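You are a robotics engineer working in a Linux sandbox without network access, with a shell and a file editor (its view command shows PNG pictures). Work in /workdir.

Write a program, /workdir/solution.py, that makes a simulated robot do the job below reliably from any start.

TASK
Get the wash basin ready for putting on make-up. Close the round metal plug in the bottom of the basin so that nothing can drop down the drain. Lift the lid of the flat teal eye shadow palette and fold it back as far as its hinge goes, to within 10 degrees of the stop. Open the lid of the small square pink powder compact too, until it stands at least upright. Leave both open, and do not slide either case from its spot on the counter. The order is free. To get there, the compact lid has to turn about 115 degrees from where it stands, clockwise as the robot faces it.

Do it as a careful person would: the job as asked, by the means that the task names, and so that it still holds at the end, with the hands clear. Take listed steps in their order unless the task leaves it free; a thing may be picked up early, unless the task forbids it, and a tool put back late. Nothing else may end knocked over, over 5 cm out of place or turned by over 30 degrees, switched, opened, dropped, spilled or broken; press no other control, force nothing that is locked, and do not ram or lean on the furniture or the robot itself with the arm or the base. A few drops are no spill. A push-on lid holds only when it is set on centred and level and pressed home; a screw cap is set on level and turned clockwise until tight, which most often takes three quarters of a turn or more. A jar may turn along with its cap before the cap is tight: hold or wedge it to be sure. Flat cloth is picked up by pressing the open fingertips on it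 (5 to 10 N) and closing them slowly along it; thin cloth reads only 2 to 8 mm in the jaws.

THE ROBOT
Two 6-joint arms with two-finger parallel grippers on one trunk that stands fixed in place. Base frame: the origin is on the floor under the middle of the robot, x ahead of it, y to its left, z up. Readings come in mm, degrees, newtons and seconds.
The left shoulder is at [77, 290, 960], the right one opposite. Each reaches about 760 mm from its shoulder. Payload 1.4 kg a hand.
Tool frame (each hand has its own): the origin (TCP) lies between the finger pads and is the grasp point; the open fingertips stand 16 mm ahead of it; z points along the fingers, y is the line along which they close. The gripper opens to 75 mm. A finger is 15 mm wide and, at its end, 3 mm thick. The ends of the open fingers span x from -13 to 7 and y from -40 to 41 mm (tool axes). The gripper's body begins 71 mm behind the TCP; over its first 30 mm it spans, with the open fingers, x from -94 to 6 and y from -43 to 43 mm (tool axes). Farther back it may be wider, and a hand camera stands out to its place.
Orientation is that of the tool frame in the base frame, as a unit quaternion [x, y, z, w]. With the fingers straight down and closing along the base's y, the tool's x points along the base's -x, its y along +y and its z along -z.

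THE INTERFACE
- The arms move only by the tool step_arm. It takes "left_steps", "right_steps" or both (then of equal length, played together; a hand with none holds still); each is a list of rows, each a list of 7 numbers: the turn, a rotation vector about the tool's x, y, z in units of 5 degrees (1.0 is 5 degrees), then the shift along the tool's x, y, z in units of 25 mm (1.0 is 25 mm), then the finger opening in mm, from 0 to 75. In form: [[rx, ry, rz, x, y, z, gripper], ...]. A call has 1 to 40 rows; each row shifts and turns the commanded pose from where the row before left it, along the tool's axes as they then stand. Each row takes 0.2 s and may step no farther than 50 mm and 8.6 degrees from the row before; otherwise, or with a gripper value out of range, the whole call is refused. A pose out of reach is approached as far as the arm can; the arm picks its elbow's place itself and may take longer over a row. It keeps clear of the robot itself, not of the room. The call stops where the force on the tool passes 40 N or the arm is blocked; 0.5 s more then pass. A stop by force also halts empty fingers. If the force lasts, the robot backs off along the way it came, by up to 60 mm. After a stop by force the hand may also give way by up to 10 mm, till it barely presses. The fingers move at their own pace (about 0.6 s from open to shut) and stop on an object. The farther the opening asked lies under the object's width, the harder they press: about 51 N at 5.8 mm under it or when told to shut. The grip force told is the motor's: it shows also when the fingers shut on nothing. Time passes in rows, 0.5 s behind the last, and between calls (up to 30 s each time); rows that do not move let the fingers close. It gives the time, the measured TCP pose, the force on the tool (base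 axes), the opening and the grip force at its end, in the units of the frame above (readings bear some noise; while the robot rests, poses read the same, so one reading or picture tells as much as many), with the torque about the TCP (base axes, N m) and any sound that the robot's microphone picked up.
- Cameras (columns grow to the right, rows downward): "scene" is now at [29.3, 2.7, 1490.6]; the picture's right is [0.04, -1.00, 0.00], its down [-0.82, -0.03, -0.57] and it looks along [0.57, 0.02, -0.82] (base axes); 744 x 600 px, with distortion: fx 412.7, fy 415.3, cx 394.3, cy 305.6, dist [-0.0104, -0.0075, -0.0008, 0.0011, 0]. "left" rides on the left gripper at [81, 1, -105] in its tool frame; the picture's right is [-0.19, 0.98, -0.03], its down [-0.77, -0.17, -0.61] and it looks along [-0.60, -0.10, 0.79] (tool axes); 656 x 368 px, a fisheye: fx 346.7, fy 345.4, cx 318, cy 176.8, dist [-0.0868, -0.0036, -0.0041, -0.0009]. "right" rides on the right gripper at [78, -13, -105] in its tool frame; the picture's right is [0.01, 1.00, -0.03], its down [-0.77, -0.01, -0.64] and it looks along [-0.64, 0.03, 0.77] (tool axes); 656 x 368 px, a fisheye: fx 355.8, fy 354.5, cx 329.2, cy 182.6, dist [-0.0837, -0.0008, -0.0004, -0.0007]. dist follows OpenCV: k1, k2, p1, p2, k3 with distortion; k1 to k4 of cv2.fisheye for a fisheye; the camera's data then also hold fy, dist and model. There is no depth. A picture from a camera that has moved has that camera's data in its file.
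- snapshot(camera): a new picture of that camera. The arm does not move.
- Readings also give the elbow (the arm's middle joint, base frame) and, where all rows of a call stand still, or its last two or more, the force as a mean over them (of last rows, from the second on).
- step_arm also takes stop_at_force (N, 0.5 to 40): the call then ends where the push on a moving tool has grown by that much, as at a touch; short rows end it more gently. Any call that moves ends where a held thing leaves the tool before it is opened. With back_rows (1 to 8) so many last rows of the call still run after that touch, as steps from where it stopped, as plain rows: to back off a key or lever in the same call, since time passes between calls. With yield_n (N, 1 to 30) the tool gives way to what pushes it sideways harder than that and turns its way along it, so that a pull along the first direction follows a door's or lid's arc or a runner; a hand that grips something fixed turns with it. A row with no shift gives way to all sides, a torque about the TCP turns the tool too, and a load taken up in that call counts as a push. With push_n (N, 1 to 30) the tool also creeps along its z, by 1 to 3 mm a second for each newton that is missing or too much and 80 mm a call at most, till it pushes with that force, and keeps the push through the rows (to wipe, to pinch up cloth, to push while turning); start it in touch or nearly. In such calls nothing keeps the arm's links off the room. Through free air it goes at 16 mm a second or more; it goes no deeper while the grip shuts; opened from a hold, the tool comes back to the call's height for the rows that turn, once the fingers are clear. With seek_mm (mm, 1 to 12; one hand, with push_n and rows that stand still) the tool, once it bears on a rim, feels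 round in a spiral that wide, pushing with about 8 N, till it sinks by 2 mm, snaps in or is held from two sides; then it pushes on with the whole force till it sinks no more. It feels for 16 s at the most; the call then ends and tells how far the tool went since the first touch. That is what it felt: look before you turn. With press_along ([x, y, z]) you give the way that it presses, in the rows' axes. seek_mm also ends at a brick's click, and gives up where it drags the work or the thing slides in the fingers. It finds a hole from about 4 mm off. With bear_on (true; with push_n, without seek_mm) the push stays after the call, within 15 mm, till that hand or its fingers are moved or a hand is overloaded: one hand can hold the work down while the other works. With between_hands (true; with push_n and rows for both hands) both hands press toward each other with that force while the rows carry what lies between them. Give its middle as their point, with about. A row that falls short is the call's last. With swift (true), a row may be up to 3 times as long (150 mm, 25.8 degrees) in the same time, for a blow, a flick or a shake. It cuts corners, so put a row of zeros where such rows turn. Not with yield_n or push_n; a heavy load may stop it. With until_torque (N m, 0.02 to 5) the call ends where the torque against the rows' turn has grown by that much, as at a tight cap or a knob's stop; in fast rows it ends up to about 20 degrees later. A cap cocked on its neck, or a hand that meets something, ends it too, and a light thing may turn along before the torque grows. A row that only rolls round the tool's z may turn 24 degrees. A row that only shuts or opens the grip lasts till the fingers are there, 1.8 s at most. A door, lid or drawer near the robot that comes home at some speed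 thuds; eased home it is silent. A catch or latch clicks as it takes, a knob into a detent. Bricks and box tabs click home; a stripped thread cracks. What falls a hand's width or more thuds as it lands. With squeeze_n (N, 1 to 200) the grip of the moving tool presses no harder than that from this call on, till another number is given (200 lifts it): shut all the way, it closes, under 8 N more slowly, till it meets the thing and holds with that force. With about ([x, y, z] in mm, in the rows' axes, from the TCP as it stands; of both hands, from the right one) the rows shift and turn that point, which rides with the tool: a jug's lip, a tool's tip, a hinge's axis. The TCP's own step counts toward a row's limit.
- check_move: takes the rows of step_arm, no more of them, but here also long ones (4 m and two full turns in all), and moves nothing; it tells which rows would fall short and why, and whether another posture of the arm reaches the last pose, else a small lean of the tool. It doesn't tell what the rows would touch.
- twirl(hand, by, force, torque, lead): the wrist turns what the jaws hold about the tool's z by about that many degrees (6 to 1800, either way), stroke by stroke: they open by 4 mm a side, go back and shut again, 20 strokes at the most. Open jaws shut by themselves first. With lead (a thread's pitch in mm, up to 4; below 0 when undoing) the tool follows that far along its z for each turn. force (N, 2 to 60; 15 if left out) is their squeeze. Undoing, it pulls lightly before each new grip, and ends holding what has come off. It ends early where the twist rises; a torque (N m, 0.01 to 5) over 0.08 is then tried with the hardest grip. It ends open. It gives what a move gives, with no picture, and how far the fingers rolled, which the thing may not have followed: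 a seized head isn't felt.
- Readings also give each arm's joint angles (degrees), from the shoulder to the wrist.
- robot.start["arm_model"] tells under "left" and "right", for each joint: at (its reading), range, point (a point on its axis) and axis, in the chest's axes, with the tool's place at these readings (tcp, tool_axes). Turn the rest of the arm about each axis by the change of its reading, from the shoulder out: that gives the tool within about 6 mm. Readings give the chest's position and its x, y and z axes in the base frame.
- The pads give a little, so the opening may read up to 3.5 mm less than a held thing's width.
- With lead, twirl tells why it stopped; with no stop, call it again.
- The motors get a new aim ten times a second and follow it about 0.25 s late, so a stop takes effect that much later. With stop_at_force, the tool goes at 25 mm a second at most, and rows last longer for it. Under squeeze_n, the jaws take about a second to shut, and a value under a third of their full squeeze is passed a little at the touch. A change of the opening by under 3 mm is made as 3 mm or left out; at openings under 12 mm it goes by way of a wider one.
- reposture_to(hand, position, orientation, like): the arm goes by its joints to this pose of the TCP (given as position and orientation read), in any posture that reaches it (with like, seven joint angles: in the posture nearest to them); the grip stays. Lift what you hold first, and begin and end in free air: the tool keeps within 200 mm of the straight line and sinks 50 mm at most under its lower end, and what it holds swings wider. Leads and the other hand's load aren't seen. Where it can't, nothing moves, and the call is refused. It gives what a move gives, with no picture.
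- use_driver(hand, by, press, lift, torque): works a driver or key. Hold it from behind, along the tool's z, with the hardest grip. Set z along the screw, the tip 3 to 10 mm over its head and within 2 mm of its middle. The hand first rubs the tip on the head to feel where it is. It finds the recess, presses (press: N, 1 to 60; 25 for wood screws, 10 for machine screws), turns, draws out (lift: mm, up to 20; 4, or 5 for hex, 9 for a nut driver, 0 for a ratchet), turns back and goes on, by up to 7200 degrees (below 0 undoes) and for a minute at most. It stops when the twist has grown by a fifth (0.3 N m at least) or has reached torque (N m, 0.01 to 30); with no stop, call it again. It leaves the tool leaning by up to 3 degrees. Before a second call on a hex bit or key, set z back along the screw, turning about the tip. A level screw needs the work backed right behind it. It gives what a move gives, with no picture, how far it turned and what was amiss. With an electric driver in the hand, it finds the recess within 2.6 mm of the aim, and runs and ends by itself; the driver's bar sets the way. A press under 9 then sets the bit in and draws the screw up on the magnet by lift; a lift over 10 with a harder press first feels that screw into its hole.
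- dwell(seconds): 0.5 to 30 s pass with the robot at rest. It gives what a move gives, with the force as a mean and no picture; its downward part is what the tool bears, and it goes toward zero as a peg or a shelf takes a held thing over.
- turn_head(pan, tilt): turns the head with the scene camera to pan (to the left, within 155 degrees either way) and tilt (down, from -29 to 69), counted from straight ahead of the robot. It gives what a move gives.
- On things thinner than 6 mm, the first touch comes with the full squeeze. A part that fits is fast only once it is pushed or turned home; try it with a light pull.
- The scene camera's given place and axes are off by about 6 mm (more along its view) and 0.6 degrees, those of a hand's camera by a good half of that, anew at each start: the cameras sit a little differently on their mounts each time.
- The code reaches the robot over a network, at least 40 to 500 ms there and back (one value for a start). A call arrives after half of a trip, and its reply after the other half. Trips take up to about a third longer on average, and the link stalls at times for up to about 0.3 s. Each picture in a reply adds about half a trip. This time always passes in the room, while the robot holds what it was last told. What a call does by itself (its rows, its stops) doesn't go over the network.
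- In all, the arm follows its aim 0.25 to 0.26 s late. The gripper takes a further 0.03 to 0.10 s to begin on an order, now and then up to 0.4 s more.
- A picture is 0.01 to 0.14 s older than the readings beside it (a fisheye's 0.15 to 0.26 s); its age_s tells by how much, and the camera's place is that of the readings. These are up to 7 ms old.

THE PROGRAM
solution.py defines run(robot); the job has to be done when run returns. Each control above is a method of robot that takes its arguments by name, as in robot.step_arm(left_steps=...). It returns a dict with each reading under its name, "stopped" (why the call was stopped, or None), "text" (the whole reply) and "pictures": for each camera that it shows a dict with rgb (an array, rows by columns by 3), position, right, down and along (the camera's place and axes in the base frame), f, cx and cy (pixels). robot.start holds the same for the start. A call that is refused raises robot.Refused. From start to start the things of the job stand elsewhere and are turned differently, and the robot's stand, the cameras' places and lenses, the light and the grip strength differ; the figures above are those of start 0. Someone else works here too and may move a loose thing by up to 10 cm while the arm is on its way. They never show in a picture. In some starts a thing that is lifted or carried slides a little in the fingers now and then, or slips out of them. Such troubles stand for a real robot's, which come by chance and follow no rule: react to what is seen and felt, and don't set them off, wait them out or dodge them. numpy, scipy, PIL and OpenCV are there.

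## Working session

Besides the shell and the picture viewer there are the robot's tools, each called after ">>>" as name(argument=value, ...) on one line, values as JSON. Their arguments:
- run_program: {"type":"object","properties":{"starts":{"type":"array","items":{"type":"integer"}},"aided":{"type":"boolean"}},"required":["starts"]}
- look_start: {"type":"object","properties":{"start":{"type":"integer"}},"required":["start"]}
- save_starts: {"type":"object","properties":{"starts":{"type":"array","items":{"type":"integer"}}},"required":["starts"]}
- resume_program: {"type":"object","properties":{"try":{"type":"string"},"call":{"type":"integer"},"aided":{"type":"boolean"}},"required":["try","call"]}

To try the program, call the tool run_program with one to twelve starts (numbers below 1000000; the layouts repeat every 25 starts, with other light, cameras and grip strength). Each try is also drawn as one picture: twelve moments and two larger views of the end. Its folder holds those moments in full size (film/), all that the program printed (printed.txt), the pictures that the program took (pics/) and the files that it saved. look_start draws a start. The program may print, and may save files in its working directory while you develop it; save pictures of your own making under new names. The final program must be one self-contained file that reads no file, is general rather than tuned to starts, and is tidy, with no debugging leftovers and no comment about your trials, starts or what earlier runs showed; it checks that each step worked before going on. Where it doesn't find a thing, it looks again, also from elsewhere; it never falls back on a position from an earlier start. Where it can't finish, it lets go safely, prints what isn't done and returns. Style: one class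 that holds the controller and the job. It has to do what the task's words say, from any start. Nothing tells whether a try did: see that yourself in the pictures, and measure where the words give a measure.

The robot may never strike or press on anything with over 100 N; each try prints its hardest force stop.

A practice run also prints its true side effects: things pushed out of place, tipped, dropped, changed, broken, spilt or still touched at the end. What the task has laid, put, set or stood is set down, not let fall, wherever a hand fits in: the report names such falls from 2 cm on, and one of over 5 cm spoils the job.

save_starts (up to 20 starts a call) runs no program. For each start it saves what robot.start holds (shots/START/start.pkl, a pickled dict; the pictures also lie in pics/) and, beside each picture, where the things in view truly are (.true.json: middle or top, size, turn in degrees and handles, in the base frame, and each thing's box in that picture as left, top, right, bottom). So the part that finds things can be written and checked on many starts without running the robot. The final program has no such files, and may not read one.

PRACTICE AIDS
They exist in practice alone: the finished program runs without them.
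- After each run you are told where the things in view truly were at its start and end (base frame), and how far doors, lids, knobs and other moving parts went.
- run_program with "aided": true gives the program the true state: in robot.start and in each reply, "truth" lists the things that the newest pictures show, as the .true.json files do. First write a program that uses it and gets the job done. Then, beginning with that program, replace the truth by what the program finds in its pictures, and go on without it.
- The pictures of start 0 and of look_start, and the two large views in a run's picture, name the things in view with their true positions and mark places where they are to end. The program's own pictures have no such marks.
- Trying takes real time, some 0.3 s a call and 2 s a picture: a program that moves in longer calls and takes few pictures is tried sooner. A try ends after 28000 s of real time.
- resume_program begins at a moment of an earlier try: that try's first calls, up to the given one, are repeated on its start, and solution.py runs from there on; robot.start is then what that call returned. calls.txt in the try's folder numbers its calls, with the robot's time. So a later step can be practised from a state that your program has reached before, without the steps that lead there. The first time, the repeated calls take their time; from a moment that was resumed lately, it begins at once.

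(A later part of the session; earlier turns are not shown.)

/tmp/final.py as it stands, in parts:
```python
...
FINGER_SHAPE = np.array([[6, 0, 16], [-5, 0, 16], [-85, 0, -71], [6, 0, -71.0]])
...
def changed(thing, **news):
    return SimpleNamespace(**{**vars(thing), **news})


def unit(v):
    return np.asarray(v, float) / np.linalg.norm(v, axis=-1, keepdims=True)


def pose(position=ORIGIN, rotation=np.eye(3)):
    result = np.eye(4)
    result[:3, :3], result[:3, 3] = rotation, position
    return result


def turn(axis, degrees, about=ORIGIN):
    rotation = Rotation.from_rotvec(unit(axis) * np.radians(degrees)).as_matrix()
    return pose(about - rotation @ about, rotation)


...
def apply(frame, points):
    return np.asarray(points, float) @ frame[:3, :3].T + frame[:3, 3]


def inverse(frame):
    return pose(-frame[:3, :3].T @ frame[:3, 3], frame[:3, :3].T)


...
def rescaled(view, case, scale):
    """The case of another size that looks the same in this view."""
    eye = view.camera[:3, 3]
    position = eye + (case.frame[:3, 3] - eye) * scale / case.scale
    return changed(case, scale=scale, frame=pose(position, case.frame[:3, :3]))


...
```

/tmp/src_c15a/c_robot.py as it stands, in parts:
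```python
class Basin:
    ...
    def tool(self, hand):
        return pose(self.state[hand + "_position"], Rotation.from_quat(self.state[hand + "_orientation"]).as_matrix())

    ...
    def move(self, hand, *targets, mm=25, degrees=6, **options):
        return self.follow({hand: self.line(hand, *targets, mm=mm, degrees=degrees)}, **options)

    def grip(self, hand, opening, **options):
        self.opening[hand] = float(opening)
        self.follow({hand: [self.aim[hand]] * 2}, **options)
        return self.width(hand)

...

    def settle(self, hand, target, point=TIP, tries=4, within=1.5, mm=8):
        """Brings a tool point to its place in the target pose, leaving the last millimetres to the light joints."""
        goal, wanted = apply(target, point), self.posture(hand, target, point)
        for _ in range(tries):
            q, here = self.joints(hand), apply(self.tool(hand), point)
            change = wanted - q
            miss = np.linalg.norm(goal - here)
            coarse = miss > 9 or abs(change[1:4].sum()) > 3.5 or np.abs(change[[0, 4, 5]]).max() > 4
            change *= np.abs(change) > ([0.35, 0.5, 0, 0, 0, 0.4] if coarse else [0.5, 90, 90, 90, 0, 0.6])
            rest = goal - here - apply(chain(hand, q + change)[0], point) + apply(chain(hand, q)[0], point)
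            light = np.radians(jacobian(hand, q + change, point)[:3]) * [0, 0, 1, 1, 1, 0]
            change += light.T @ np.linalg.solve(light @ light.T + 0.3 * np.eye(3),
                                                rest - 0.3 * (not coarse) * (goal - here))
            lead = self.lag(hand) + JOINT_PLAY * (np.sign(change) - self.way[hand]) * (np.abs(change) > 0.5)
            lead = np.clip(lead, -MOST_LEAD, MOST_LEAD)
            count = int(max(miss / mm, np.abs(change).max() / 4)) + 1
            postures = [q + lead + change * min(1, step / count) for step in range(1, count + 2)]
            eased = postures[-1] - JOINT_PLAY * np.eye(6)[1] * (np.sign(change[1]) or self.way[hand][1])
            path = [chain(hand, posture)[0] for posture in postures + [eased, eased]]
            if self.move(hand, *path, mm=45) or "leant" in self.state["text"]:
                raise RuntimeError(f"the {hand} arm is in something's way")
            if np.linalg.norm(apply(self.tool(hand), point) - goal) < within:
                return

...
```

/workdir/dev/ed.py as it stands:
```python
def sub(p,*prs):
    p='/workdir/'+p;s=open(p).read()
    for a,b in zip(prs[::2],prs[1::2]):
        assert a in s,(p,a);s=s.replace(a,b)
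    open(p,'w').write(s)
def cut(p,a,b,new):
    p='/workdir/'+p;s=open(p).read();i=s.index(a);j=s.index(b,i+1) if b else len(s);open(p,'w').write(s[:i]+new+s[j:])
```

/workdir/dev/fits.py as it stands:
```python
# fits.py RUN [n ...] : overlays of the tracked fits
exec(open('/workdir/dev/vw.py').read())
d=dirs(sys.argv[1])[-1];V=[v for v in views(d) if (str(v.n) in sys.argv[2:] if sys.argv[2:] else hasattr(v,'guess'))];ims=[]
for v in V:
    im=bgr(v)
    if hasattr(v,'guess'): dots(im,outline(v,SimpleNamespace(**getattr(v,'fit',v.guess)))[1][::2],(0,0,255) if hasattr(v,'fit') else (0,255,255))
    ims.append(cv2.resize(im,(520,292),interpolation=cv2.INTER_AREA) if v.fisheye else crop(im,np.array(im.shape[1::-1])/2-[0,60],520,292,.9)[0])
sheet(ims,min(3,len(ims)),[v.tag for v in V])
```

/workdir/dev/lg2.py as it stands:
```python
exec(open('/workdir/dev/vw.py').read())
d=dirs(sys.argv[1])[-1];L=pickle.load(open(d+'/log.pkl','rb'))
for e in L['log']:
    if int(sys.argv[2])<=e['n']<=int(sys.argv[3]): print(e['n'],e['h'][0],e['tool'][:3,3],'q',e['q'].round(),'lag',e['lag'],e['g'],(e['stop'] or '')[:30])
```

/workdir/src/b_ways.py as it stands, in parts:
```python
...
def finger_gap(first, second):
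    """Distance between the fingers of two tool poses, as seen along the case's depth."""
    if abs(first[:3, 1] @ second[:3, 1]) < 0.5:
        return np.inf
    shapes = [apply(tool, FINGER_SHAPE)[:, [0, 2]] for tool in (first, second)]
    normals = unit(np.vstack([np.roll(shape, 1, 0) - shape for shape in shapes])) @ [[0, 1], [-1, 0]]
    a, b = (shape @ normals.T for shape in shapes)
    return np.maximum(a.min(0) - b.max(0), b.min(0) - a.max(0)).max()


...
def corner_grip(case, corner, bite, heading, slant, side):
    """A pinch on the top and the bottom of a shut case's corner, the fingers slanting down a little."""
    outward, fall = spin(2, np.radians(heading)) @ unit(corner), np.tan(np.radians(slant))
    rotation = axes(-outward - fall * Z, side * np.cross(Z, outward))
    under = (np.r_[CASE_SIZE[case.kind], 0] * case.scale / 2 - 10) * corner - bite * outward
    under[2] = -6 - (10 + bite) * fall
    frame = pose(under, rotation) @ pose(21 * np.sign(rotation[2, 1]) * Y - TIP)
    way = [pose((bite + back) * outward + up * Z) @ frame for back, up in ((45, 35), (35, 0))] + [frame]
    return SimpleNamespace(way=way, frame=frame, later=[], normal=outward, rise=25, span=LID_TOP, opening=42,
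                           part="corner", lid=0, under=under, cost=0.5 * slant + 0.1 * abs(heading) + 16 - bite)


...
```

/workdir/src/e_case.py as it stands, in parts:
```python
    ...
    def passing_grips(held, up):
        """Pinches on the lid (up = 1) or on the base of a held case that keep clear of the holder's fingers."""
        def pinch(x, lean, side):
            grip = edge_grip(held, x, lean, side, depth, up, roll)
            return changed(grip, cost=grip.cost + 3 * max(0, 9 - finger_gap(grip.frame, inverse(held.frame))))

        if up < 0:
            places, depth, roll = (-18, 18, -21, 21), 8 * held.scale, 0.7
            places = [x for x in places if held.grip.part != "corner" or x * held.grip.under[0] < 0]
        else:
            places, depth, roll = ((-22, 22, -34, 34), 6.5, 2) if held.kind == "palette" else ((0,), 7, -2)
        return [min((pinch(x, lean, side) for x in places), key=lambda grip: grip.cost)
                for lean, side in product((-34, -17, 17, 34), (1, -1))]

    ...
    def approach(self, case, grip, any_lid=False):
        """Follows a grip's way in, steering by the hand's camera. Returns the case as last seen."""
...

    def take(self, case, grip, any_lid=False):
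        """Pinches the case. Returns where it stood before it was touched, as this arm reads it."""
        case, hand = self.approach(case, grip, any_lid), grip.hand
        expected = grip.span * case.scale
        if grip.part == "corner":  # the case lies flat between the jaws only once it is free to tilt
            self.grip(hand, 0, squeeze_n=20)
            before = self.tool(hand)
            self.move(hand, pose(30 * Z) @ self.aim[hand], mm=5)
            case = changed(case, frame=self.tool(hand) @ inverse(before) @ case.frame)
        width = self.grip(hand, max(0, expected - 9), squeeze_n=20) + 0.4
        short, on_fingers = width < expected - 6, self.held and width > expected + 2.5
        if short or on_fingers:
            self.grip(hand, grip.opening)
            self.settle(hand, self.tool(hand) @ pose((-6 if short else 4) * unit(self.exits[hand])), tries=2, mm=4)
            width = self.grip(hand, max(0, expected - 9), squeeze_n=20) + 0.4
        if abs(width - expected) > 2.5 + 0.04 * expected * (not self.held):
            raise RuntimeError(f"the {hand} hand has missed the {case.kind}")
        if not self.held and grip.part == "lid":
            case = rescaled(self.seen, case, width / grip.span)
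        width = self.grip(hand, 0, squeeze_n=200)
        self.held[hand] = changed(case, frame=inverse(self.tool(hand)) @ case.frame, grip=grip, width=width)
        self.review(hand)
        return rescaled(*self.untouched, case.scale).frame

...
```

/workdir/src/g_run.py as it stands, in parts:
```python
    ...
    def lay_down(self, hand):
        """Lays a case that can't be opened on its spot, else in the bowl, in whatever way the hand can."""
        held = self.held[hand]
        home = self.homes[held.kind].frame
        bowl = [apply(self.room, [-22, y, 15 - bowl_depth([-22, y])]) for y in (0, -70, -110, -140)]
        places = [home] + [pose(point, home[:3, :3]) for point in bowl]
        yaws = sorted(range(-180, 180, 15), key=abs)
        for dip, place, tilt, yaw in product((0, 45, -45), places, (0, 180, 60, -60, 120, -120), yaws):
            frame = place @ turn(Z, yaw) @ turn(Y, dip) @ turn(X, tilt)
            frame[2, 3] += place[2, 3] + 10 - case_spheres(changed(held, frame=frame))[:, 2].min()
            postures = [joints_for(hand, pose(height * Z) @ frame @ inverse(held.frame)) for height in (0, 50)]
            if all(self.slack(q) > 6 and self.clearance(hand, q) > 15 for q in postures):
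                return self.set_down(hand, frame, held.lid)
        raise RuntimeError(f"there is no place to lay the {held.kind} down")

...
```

```bash
cd /workdir && python dev/lg2.py 102_start118 39 46;python dev/lg2.py 102_start118 67 84; dev/tr 102_start118 all | sed -n 41,100p | cut -c1-120; python dev/fits.py 102_start118 26 42 69 73 82 113 
```

```text
39 l [703.5  81.5 815.4] q [ 25.  69.  76. -35.  99. -91.] lag [ 0.   0.5 -0.6 -0.4  0.2 -0.2] 42.0 
40 l [703.6  81.4 815.5] q [ 25.  69.  76. -35.  99. -91.] lag [ 0.   0.5 -0.8  0.3  0.3 -0.2] 42.0 
41 l [705.3  81.5 816.8] q [ 24.  69.  75. -35.  99. -91.] lag [ 0.1  0.5 -0.4  0.1  0.5 -0.1] 42.0 
43 l [731.9  73.5 810.7] q [ 26.  78.  55. -22. 107. -90.] lag [-1.1  1.1 -1.4 -1.7 -5.8  0.5] 42.0 
44 l [730.2  76.2 810.6] q [ 26.  78.  55. -21. 109. -90.] lag [ 0.   0.  -0.1  0.1  0.  -0. ] 42.0 stopped in row 4 (left hand): 
45 l [734.   73.3 825.7] q [ 26.  78.  54. -23. 110. -91.] lag [-0.2  0.4  0.5  1.8 -0.5  0.7] 74.8 
46 l [668.1 104.9 815.6] q [ 26.  63.  87. -38. 108. -91.] lag [ 0.3 -1.2 -0.   0.7  1.5  0.6] 75.0 
67 l [703.2  82.6 812.5] q [ 24.  68.  77. -37.  95. -91.] lag [-0.6 -0.2  0.7 -0.5  0.  -0.9] 42.0 
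68 l [703.9  83.9 814.5] q [ 24.  68.  77. -37.  96. -91.] lag [-0.6 -0.2  1.  -0.9 -0.  -0.9] 42.0 
70 l [733.2  73.9 817.1] q [ 25.  76.  59. -25. 102. -91.] lag [-1.1  1.  -0.9 -1.2 -3.5 -0.4] 42.0 
71 l [733.9  74.6 816.5] q [ 25.  76.  59. -24. 102. -91.] lag [-1.9  0.9 -1.  -1.1 -5.1 -0.4] 42.0 
72 l [734.2  74.5 816.7] q [ 25.  76.  58. -22. 103. -91.] lag [-2.   0.7 -1.  -0.8 -4.3 -0.6] 42.0 
74 l [733.9  75.2 816.3] q [ 25.  76.  60. -26. 101. -92.] lag [-3.   0.9 -0.2 -2.8 -6.9 -1. ] 41.9 
75 l [733.8  75.3 816.3] q [ 24.  76.  60. -27. 101. -92.] lag [-3.   0.9 -0.1 -3.2 -6.5 -0.9] 42.0 
76 l [733.8  75.4 816.2] q [ 24.  76.  60. -27. 101. -92.] lag [-2.9  0.9 -0.  -3.2 -6.6 -0.8] 42.0 
78 l [735.4  74.4 816.5] q [ 24.  76.  60. -28.  99. -92.] lag [-2.6  0.7 -0.3 -1.8 -4.9 -1.1] 23.1 
79 l [741.3  78.4 832. ] q [ 23.  74.  61. -27.  94. -92.] lag [-1.  -1.5  0.9 -0.7 -0.2 -1. ] 18.8 
80 l [741.3  78.3 832.4] q [ 23.  74.  61. -27.  94. -92.] lag [-1.  -1.5  0.9 -0.6 -0.2 -1. ] 18.8 
81 l [741.3  78.4 832.4] q [ 23.  74.  61. -27.  94. -92.] lag [-1.1 -1.5  1.  -0.7 -0.3 -1. ] 18.3 
83 l [739.8  79.6 871.8] q [ 22.  67.  64. -22.  94. -92.] lag [-1.  -2.   0.  -0.2 -0.1 -1. ] 18.3 
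84 l [723.7  86.4 887. ] q [ 22.  61.  72. -23.  94. -92.] lag [-0.7 -2.2  1.  -1.4  0.  -1. ] 18.3 
117 r sup 0.93 k1.056 L0 [-15.1  -8.6 -27.3] y [  0  56 -12] 74.8 -0.0
121 r sup 0.92 k1.056 L0 [-14.6  -7.2 -20.9] y [  1  56 -12] 74.8 -0.0
125 r sup 0.93 k1.056 L0 [-14.6  -7.6 -27. ] y [  1  56 -14] 74.7 -0.0
126 TEXT right hand out of reach, approached as far as the arm can: row 4 (row 4: the arm would meet the other arm; shor
Trying again, as the right arm is in something's way.
129 l sup 0.48 k1.056 L0 [ 66.  -21.5  10.3] y [ 0  0 57] 18.1 -0.0
132 l sup 0.50 k1.056 L0 [ 66.  -21.3  10.1] y [ 0  0 57] 18.0 -0.0
TAKE palette right [-18.    0.5   5.9] [-55.9   0.   82.9] score 34.0
134 r sup 0.91 k1.056 L0 [-32.7  -6.2 -41.1] y [-10  55 -12] 75.0 -0.0
136 r sup 0.91 k1.056 L0 [ -6.1 -12.5 -52.3] y [  0  56 -10] 75.0 -0.0
138 r sup 0.88 k1.056 L0 [-16.5  -7.8 -34. ] y [  0  56 -11] 75.0 -0.0
142 r sup 0.92 k1.056 L0 [-16.2  -7.2 -26.7] y [  0  56 -11] 75.0 -0.0
146 r sup 0.90 k1.056 L0 [-14.   -6.  -23.4] y [  1  56 -12] 74.8 -0.0
150 r sup 0.88 k1.056 L0 [-14.9  -8.7 -29.3] y [  0  55 -15] 74.8 -0.0
154 r sup 0.91 k1.056 L0 [-14.3  -7.7 -31.6] y [  0  55 -16] 74.5 -0.0
156 r sup 0.93 k1.056 L0 [-14.3  -7.1 -28.1] y [  0  56 -12] 74.5 -0.0
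160 r sup 0.89 k1.056 L0 [-13.2  -4.8 -19.6] y [  1  56 -11] 74.5 -0.0
164 r sup 0.93 k1.056 L0 [-13.   -6.1 -31.1] y [  1  55 -15] 74.5 -0.0
165 TEXT right hand out of reach, approached as far as the arm can: row 5 (row 5: the arm would meet the other arm; shor
Trying again, as the right arm is in something's way.
168 l sup 0.53 k1.056 L0 [ 65.9 -21.2  10.1] y [ 0  0 57] 18.0 -0.0
169 TEXT right hand out of reach, approached as far as the arm can: row 12 (row 12: the arm can't take that pose from th
172 l sup 0.52 k1.056 L0 [ 66.  -21.   10.1] y [ 0  0 57] 18.1 -0.0
TAKE palette right [-18.    0.5   5.9] [-55.9   0.   82.9] score 33.0
174 r sup 0.93 k1.056 L0 [-24.3  -2.9 -52.1] y [ -8  56 -11] 75.0 -0.0
176 r sup 0.93 k1.056 L0 [ -7.7 -14.3 -51.1] y [  1  56 -12] 75.0 -0.0
178 r sup 0.93 k1.056 L0 [-13.1  -8.9 -34.4] y [  0  56 -11] 75.0 -0.0
182 r sup 0.89 k1.056 L0 [-16.4  -4.5 -27.6] y [  0  56 -12] 74.8 -0.0
186 r sup 0.90 k1.056 L0 [-15.8  -4.  -23.5] y [  1  56 -13] 74.8 -0.0
190 r sup 0.92 k1.056 L0 [-17.4  -7.  -26.7] y [ -1  55 -15] 74.7 -0.0
194 r sup 0.93 k1.056 L0 [-16.7  -6.5 -28.6] y [  0  55 -15] 74.5 -0.0
198 r sup 0.93 k1.056 L0 [-16.2  -4.6 -25.1] y [  0  56 -12] 74.5 -0.0
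202 r sup 0.93 k1.056 L0 [-15.9  -4.5 -21.5] y [  0  56 -11] 74.5 -0.0
206 r sup 0.92 k1.056 L0 [-15.3  -4.3 -29. ] y [  1  55 -15] 74.5 -0.0
210 r sup 0.93 k1.056 L0 [-17.   -6.7 -28.6] y [ -1  55 -15] 74.5 -0.0
214 r sup 0.94 k1.056 L0 [-14.2  -0.9 -21.9] y [  2  56 -12] 74.5 -0.0
218 r sup 0.94 k1.056 L0 [-13.6  -0.1 -21. ] y [  2  56 -12] 74.5 -0.0
222 r sup 0.93 k1.056 L0 [-17.   -5.5 -28.3] y [  0  56 -13] 74.7 -0.0
226 r sup 0.93 k1.056 L0 [-17.9  -7.6 -30.7] y [ -1  56 -13] 74.5 -0.0
230 r sup 0.93 k1.056 L0 [-16.   -3.1 -28. ] y [  0  56 -11] 74.7 -0.0
234 r sup 0.93 k1.056 L0 [-16.1  -2.9 -28.2] y [  0  56 -11] 74.8 -0.0
238 r sup 0.93 k1.056 L0 [-16.2  -3.1 -27.3] y [  0  56 -12] 74.7 -0.0
242 r sup 0.94 k1.056 L0 [-15.9  -2.3 -25.6] y [  1  56 -11] 74.8 -0.0
246 r sup 0.93 k1.056 L0 [-17.8  -5.4 -27.1] y [ -1  56 -12] 74.5 -0.0
250 r sup 0.92 k1.056 L0 [-16.8  -3.8 -30.8] y [  0  56 -13] 74.5 -0.0
254 r sup 0.93 k1.056 L0 [-17.3  -4.2 -28.9] y [  0  56 -12] 74.7 -0.0
258 r sup 0.93 k1.056 L0 [-16.2  -1.9 -26.8] y [  0  56 -11] 74.7 -0.0
262 r sup 0.93 k1.056 L0 [-16.9  -2.7 -25.1] y [  0  56 -10] 74.8 -0.0
266 r sup 0.94 k1.056 L0 [-16.4  -2.2 -26.1] y [  0  56 -11] 74.8 -0.0
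Trying again, as the right fingers don't get round the palette.
269 l sup 0.50 k1.056 L0 [ 67.3 -23.5  11.1] y [ 0  0 57] 18.1 -0.0
272 l sup 0.50 k1.056 L0 [ 67.8 -24.1  11.2] y [ 0  0 57] 18.1 -0.0
TAKE palette right [-18.    0.5   5.9] [-55.9   0.   82.9] score 38.0
274 r sup 0.93 k1.056 L0 [-22.5   2.5 -59.9] y [ -5  56 -12] 75.0 -0.0
276 r sup 0.93 k1.056 L0 [ -5.6 -14.1 -50.5] y [  0  56 -10] 75.0 -0.0
278 r sup 0.93 k1.056 L0 [-12.9  -9.2 -32.5] y [  0  56 -11] 75.0 -0.0
282 r sup 0.93 k1.056 L0 [-18.1  -8.1 -27.7] y [  0  56 -12] 74.8 -0.0
286 r sup 0.92 k1.056 L0 [-16.4  -5.7 -21.8] y [  1  56 -12] 74.8 -0.0
290 r sup 0.93 k1.056 L0 [-17.   -7.9 -29.1] y [  0  55 -15] 74.8 -0.0
294 r sup 0.92 k1.056 L0 [-16.8  -7.4 -28.8] y [  0  56 -14] 74.5 -0.0
```

View /workdir/dev/t.png

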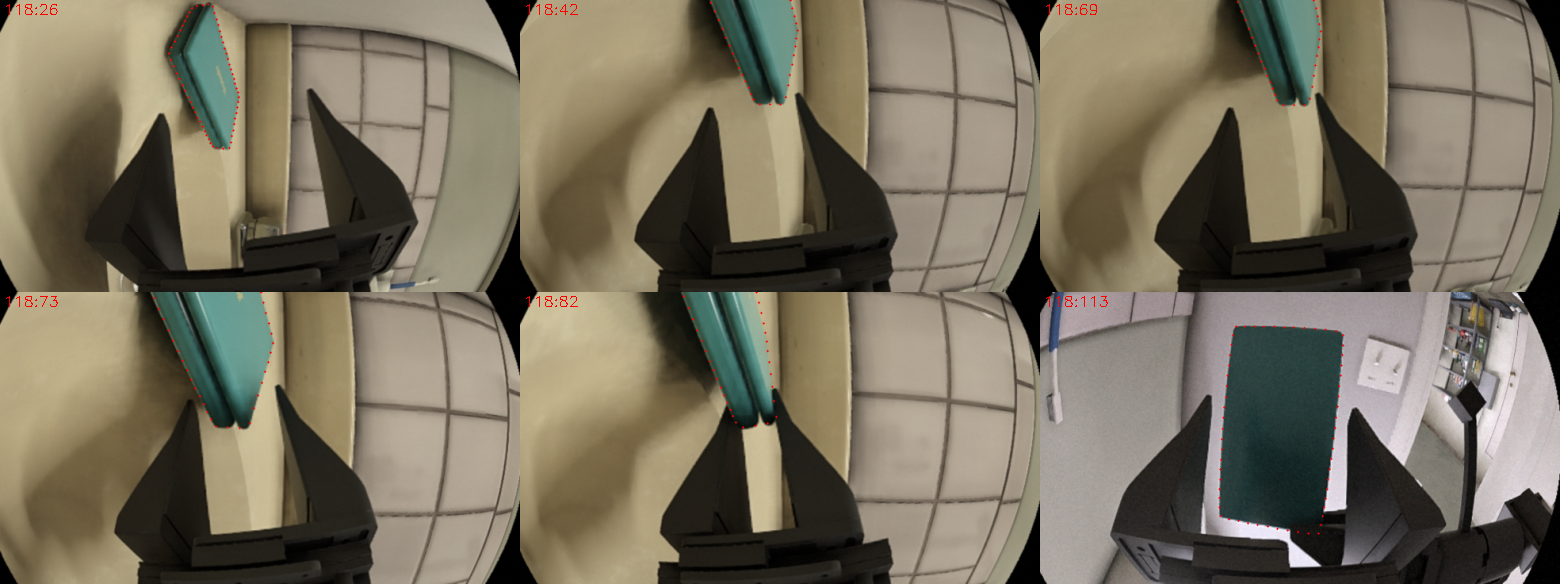

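```bash
cd /workdir && python - <<'E'
exec(open('dev/ed.py').read())
sub('src/b_ways.py',
'''    if abs(first[:3, 1] @ second[:3, 1]) < 0.5:
        return np.inf
''','''    if abs(second[2, 1]) > 0.9:  # jaws on a corner take up that end of the case
        return 45 - (apply(first, FINGER_SHAPE)[:, 0] * np.sign(second[0, 3])).max()
    if abs(first[:3, 1] @ second[:3, 1]) < 0.5:
        return np.inf
''',
'under[2] = -6 - (10 + bite) * fall','under[2] = -3 - (10 + bite) * fall',
'for back, up in ((45, 35), (35, 0))] + [frame]','for back, up in ((45, 35), (35, -3), (4, 0))]')
sub('src/e_case.py','''            places = [x for x in places if held.grip.part != "corner" or x * held.grip.under[0] < 0]
''','')
cut('src/e_case.py','    def take(','        width = self.grip(hand, 0, squeeze_n=200)','''    def seize_corner(self, case, grip):
        """Slides on as far as the bowl lets, pinches, and rises until the case lies flat between the jaws."""
        self.settle(grip.hand, case.frame @ grip.frame, tries=1, mm=2, stop_at_force=14)
        self.grip(grip.hand, 0, squeeze_n=20)
        held = inverse(self.tool(grip.hand)) @ case.frame
        self.move(grip.hand, pose(30 * Z) @ self.aim[grip.hand], mm=5)
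        return changed(case, frame=self.tool(grip.hand) @ held)

    def take(self, case, grip, any_lid=False):
        """Pinches the case. Returns where it stood before it was touched, as this arm reads it."""
        case, hand = self.approach(case, grip, any_lid), grip.hand
        if grip.part == "corner":
            case = self.seize_corner(case, grip)
        expected, measured = grip.span * case.scale, any(held.grip.part != "corner" for held in self.held.values())
        width = self.grip(hand, max(0, expected - 9), squeeze_n=20) + 0.4
        short, on_fingers = width < expected - 6, measured and width > expected + 2.5
        if (short or on_fingers) and grip.part != "corner":
            self.grip(hand, grip.opening)
            self.settle(hand, self.tool(hand) @ pose((-6 if short else 4) * unit(self.exits[hand])), tries=2, mm=4)
            width = self.grip(hand, max(0, expected - 9), squeeze_n=20) + 0.4
        if abs(width - expected) > 2.5 + 0.04 * expected * (not measured):
            raise RuntimeError(f"the {hand} hand has missed the {case.kind}")
        if not measured and grip.part in ("lid", "base"):
            case = rescaled(self.seen, case, width / grip.span)
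''')
sub('src/c_robot.py','tries=4, within=1.5, mm=8):','tries=4, within=1.5, mm=8, **guard):',
'if self.move(hand, *path, mm=45) or "leant"','if (self.move(hand, *path, mm=45, **guard) and not guard) or "leant"')
sub('src/g_run.py','''        yaws = sorted(range(-180, 180, 15), key=abs)
        for dip, place, tilt, yaw in product((0, 45, -45), places, (0, 180, 60, -60, 120, -120), yaws):
            frame = place @ turn(Z, yaw) @ turn(Y, dip) @ turn(X, tilt)
''','''        tilts, yaws = (0, 180, 60, -60, 120, -120), sorted(range(-180, 180, 15), key=abs)
        for dip, place, tilt, yaw, lean in product((0, 45, -45), places, tilts, yaws, (0, 15, -15)):
            frame = place @ turn(Z, yaw) @ turn(Y, dip) @ turn(X, tilt + lean)
''')
E
src/mk j8; python dev/lg2.py 102_start105 40 60 | cut -c1-130; dev/tr 102_start105 all | sed -n 6,20p;  dev/tr 102_start124 all | sed -n 6,20p
```

```text
undefined: set() unused: {'time'}
41 l [730.7 130.8 817.1] q [ 24.  79.  54. -24. 121. -79.] lag [-0.  -0.2  2.  -0.3 -0.5  0.1] 42.0 
42 l [729.  131.5 811.3] q [ 24.  79.  54. -24. 121. -79.] lag [ 0.  -0.2  1.5 -0.2 -0.1  0.1] 42.0 
43 l [729.2 130.9 812.3] q [ 24.  79.  54. -24. 121. -79.] lag [-0.  -0.2  1.5 -0.5 -0.1  0.1] 42.0 
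45 l [732.6 130.1 822.7] q [ 24.  79.  54. -26. 121. -80.] lag [ 0.1 -0.1  1.6  1.8 -0.1  1. ] 19.0 
46 l [728.  132.5 831.8] q [ 24.  76.  57. -23. 121. -80.] lag [ 0.1 -1.4  1.4  0.8 -0.   0.8] 18.2 
47 l [727.5 130.8 831. ] q [ 24.  76.  57. -23. 121. -80.] lag [-0.  -1.5  1.4  0.8 -0.   0.9] 18.2 
48 l [727.5 130.7 831. ] q [ 24.  76.  57. -23. 121. -80.] lag [-0.  -1.5  1.4  0.9 -0.   0.9] 18.0 
50 l [725.7 133.1 868.5] q [ 24.  70.  59. -17. 121. -79.] lag [ 0.1 -2.1  0.8  0.3 -0.   0.3] 18.0 
51 l [706.4 132.1 882.5] q [ 25.  63.  68. -18. 121. -79.] lag [ 0.3 -1.8  0.4 -0.6  0.6  0.3] 18.0 
52 r [ 351.4 -178.7 1356. ] q [ 12. -32.  97.  10.  70.   0.] lag [-0.3  0.2 -0.4 -0.3 -0.3 -0.1] 75.0 
54 l [ 479.3  -97.  1153.4] q [31. 27. 69.  9. 54. 43.] lag [ 0.1 -0.9 -1.8  0.5 -0.7  0.9] 17.8 
56 r [ 361.1 -227.9 1113.7] q [-11. -30. 124.  21.  38. -12.] lag [-0.   0.6 -0.3  0.5 -0.2 -0.4] 75.0 
58 r [ 386.7 -168.8 1102. ] q [  8. -29. 131.   3.  59.   2.] lag [ 0.  -0.3  0.3 -0.4  0.   0. ] 75.0 
60 r [ 399.3 -177.8 1117.1] q [  5. -24. 121.  12.  55.  -2.] lag [-0.1 -0.1 -0.8  0.2 -0.1 -0.1] 75.0 
TAKE palette left [-54.2  13.2   9. ] [ 24.9 -92.9 -27.6] score -1.0
24 l sup 0.94 k1.043 L0 [ 52.2 114.9  65. ] y [  4 -13  56] 75.0 -0.0
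26 l sup 0.99 k1.043 L0 [  8.3 103.4  49.2] y [  4 -14  55] 42.0 -0.0
28 l sup 0.99 k1.043 L0 [-29.8  87.4  46.4] y [  4 -16  55] 42.0 -0.0
32 l sup 0.99 k1.043 L0 [-66.2  67.7  46.1] y [  3 -17  55] 42.0 -0.0
36 l sup 0.92 k1.043 L0 [-68.9  54.5   6.4] y [  4 -15  55] 42.0 -0.0
40 l sup 0.88 k1.043 L0 [-52.8  11.3  12.1] y [  4 -16  55] 42.0 -0.0
44 l sup 0.89 k1.043 L0 [-52.5  14.1   7. ] y [  4 -16  55] 42.0 -0.0
49 l sup 0.80 k1.043 L0 [-54.3   8.4  10.1] y [ 1  0 57] 18.0 -0.0
MARK up51 51 83.4
SETTING (0, 10, -1) 45 -58
53 l sup 0.81 k1.043 L0 [-54.3   7.6  10. ] y [ 1  0 57] 18.0 -0.0
55 l sup 0.84 k1.043 L0 [-54.1   7.8  10.1] y [ 0  0 57] 17.8 -0.0
TAKE palette right [18.  -0.   5.7] [-55.9   1.   82.9] score 15.0
57 r sup 0.58 k1.043 L0 [105.1 -47.3 -92.6] y [  4  55 -14] 75.0 -0.0
22 l sup 1.00 k0.994 L0 [-28.2 128.7  79. ] y [-29 -32  38] 74.9 -0.0
24 l sup 0.93 k0.994 L0 [117.9  54.5 102.4] y [ 13  42 -37] 74.9 -0.0
TAKE palette left [ 57.2 -15.3  10.2] [ 24.9  92.9 -27.6] score -5.0
28 l sup 0.95 k0.994 L0 [-86.8 -86.9  60.8] y [ 7 14 55] 74.9 -0.0
30 l sup 0.83 k0.994 L0 [-48.3 -73.9  57.5] y [ 4 14 55] 42.1 -0.0
32 l sup 0.91 k0.994 L0 [  2.  -66.6  54.2] y [ 4 15 55] 42.1 -0.0
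35 l sup 0.96 k0.994 L0 [ 41.7 -60.8  47.2] y [ 4 16 55] 42.1 -0.0
37 l sup 0.75 k0.994 L0 [ 40.4 -54.9   8.4] y [ 4 15 55] 42.1 -0.0
41 l sup 0.99 k0.994 L0 [ 61.4 -10.1   9.3] y [ 4 15 55] 41.9 -0.0
45 l sup 0.94 k0.994 L0 [59.9 -9.  10.6] y [ 6 17 54] 42.1 -0.0
50 l sup 0.90 k0.994 L0 [ 57.4 -11.5  10.1] y [ 3  0 57] 16.9 -0.0
MARK up52 52 91.2
SETTING (0, 35, -1) 119 17
54 l sup 0.78 k0.994 L0 [ 57.5 -11.6   9.7] y [ 3  0 57] 16.9 -0.0
56 l sup 0.70 k0.994 L0 [ 49.  -19.    9.4] y [ 3  0 57] 16.6 -0.0
```

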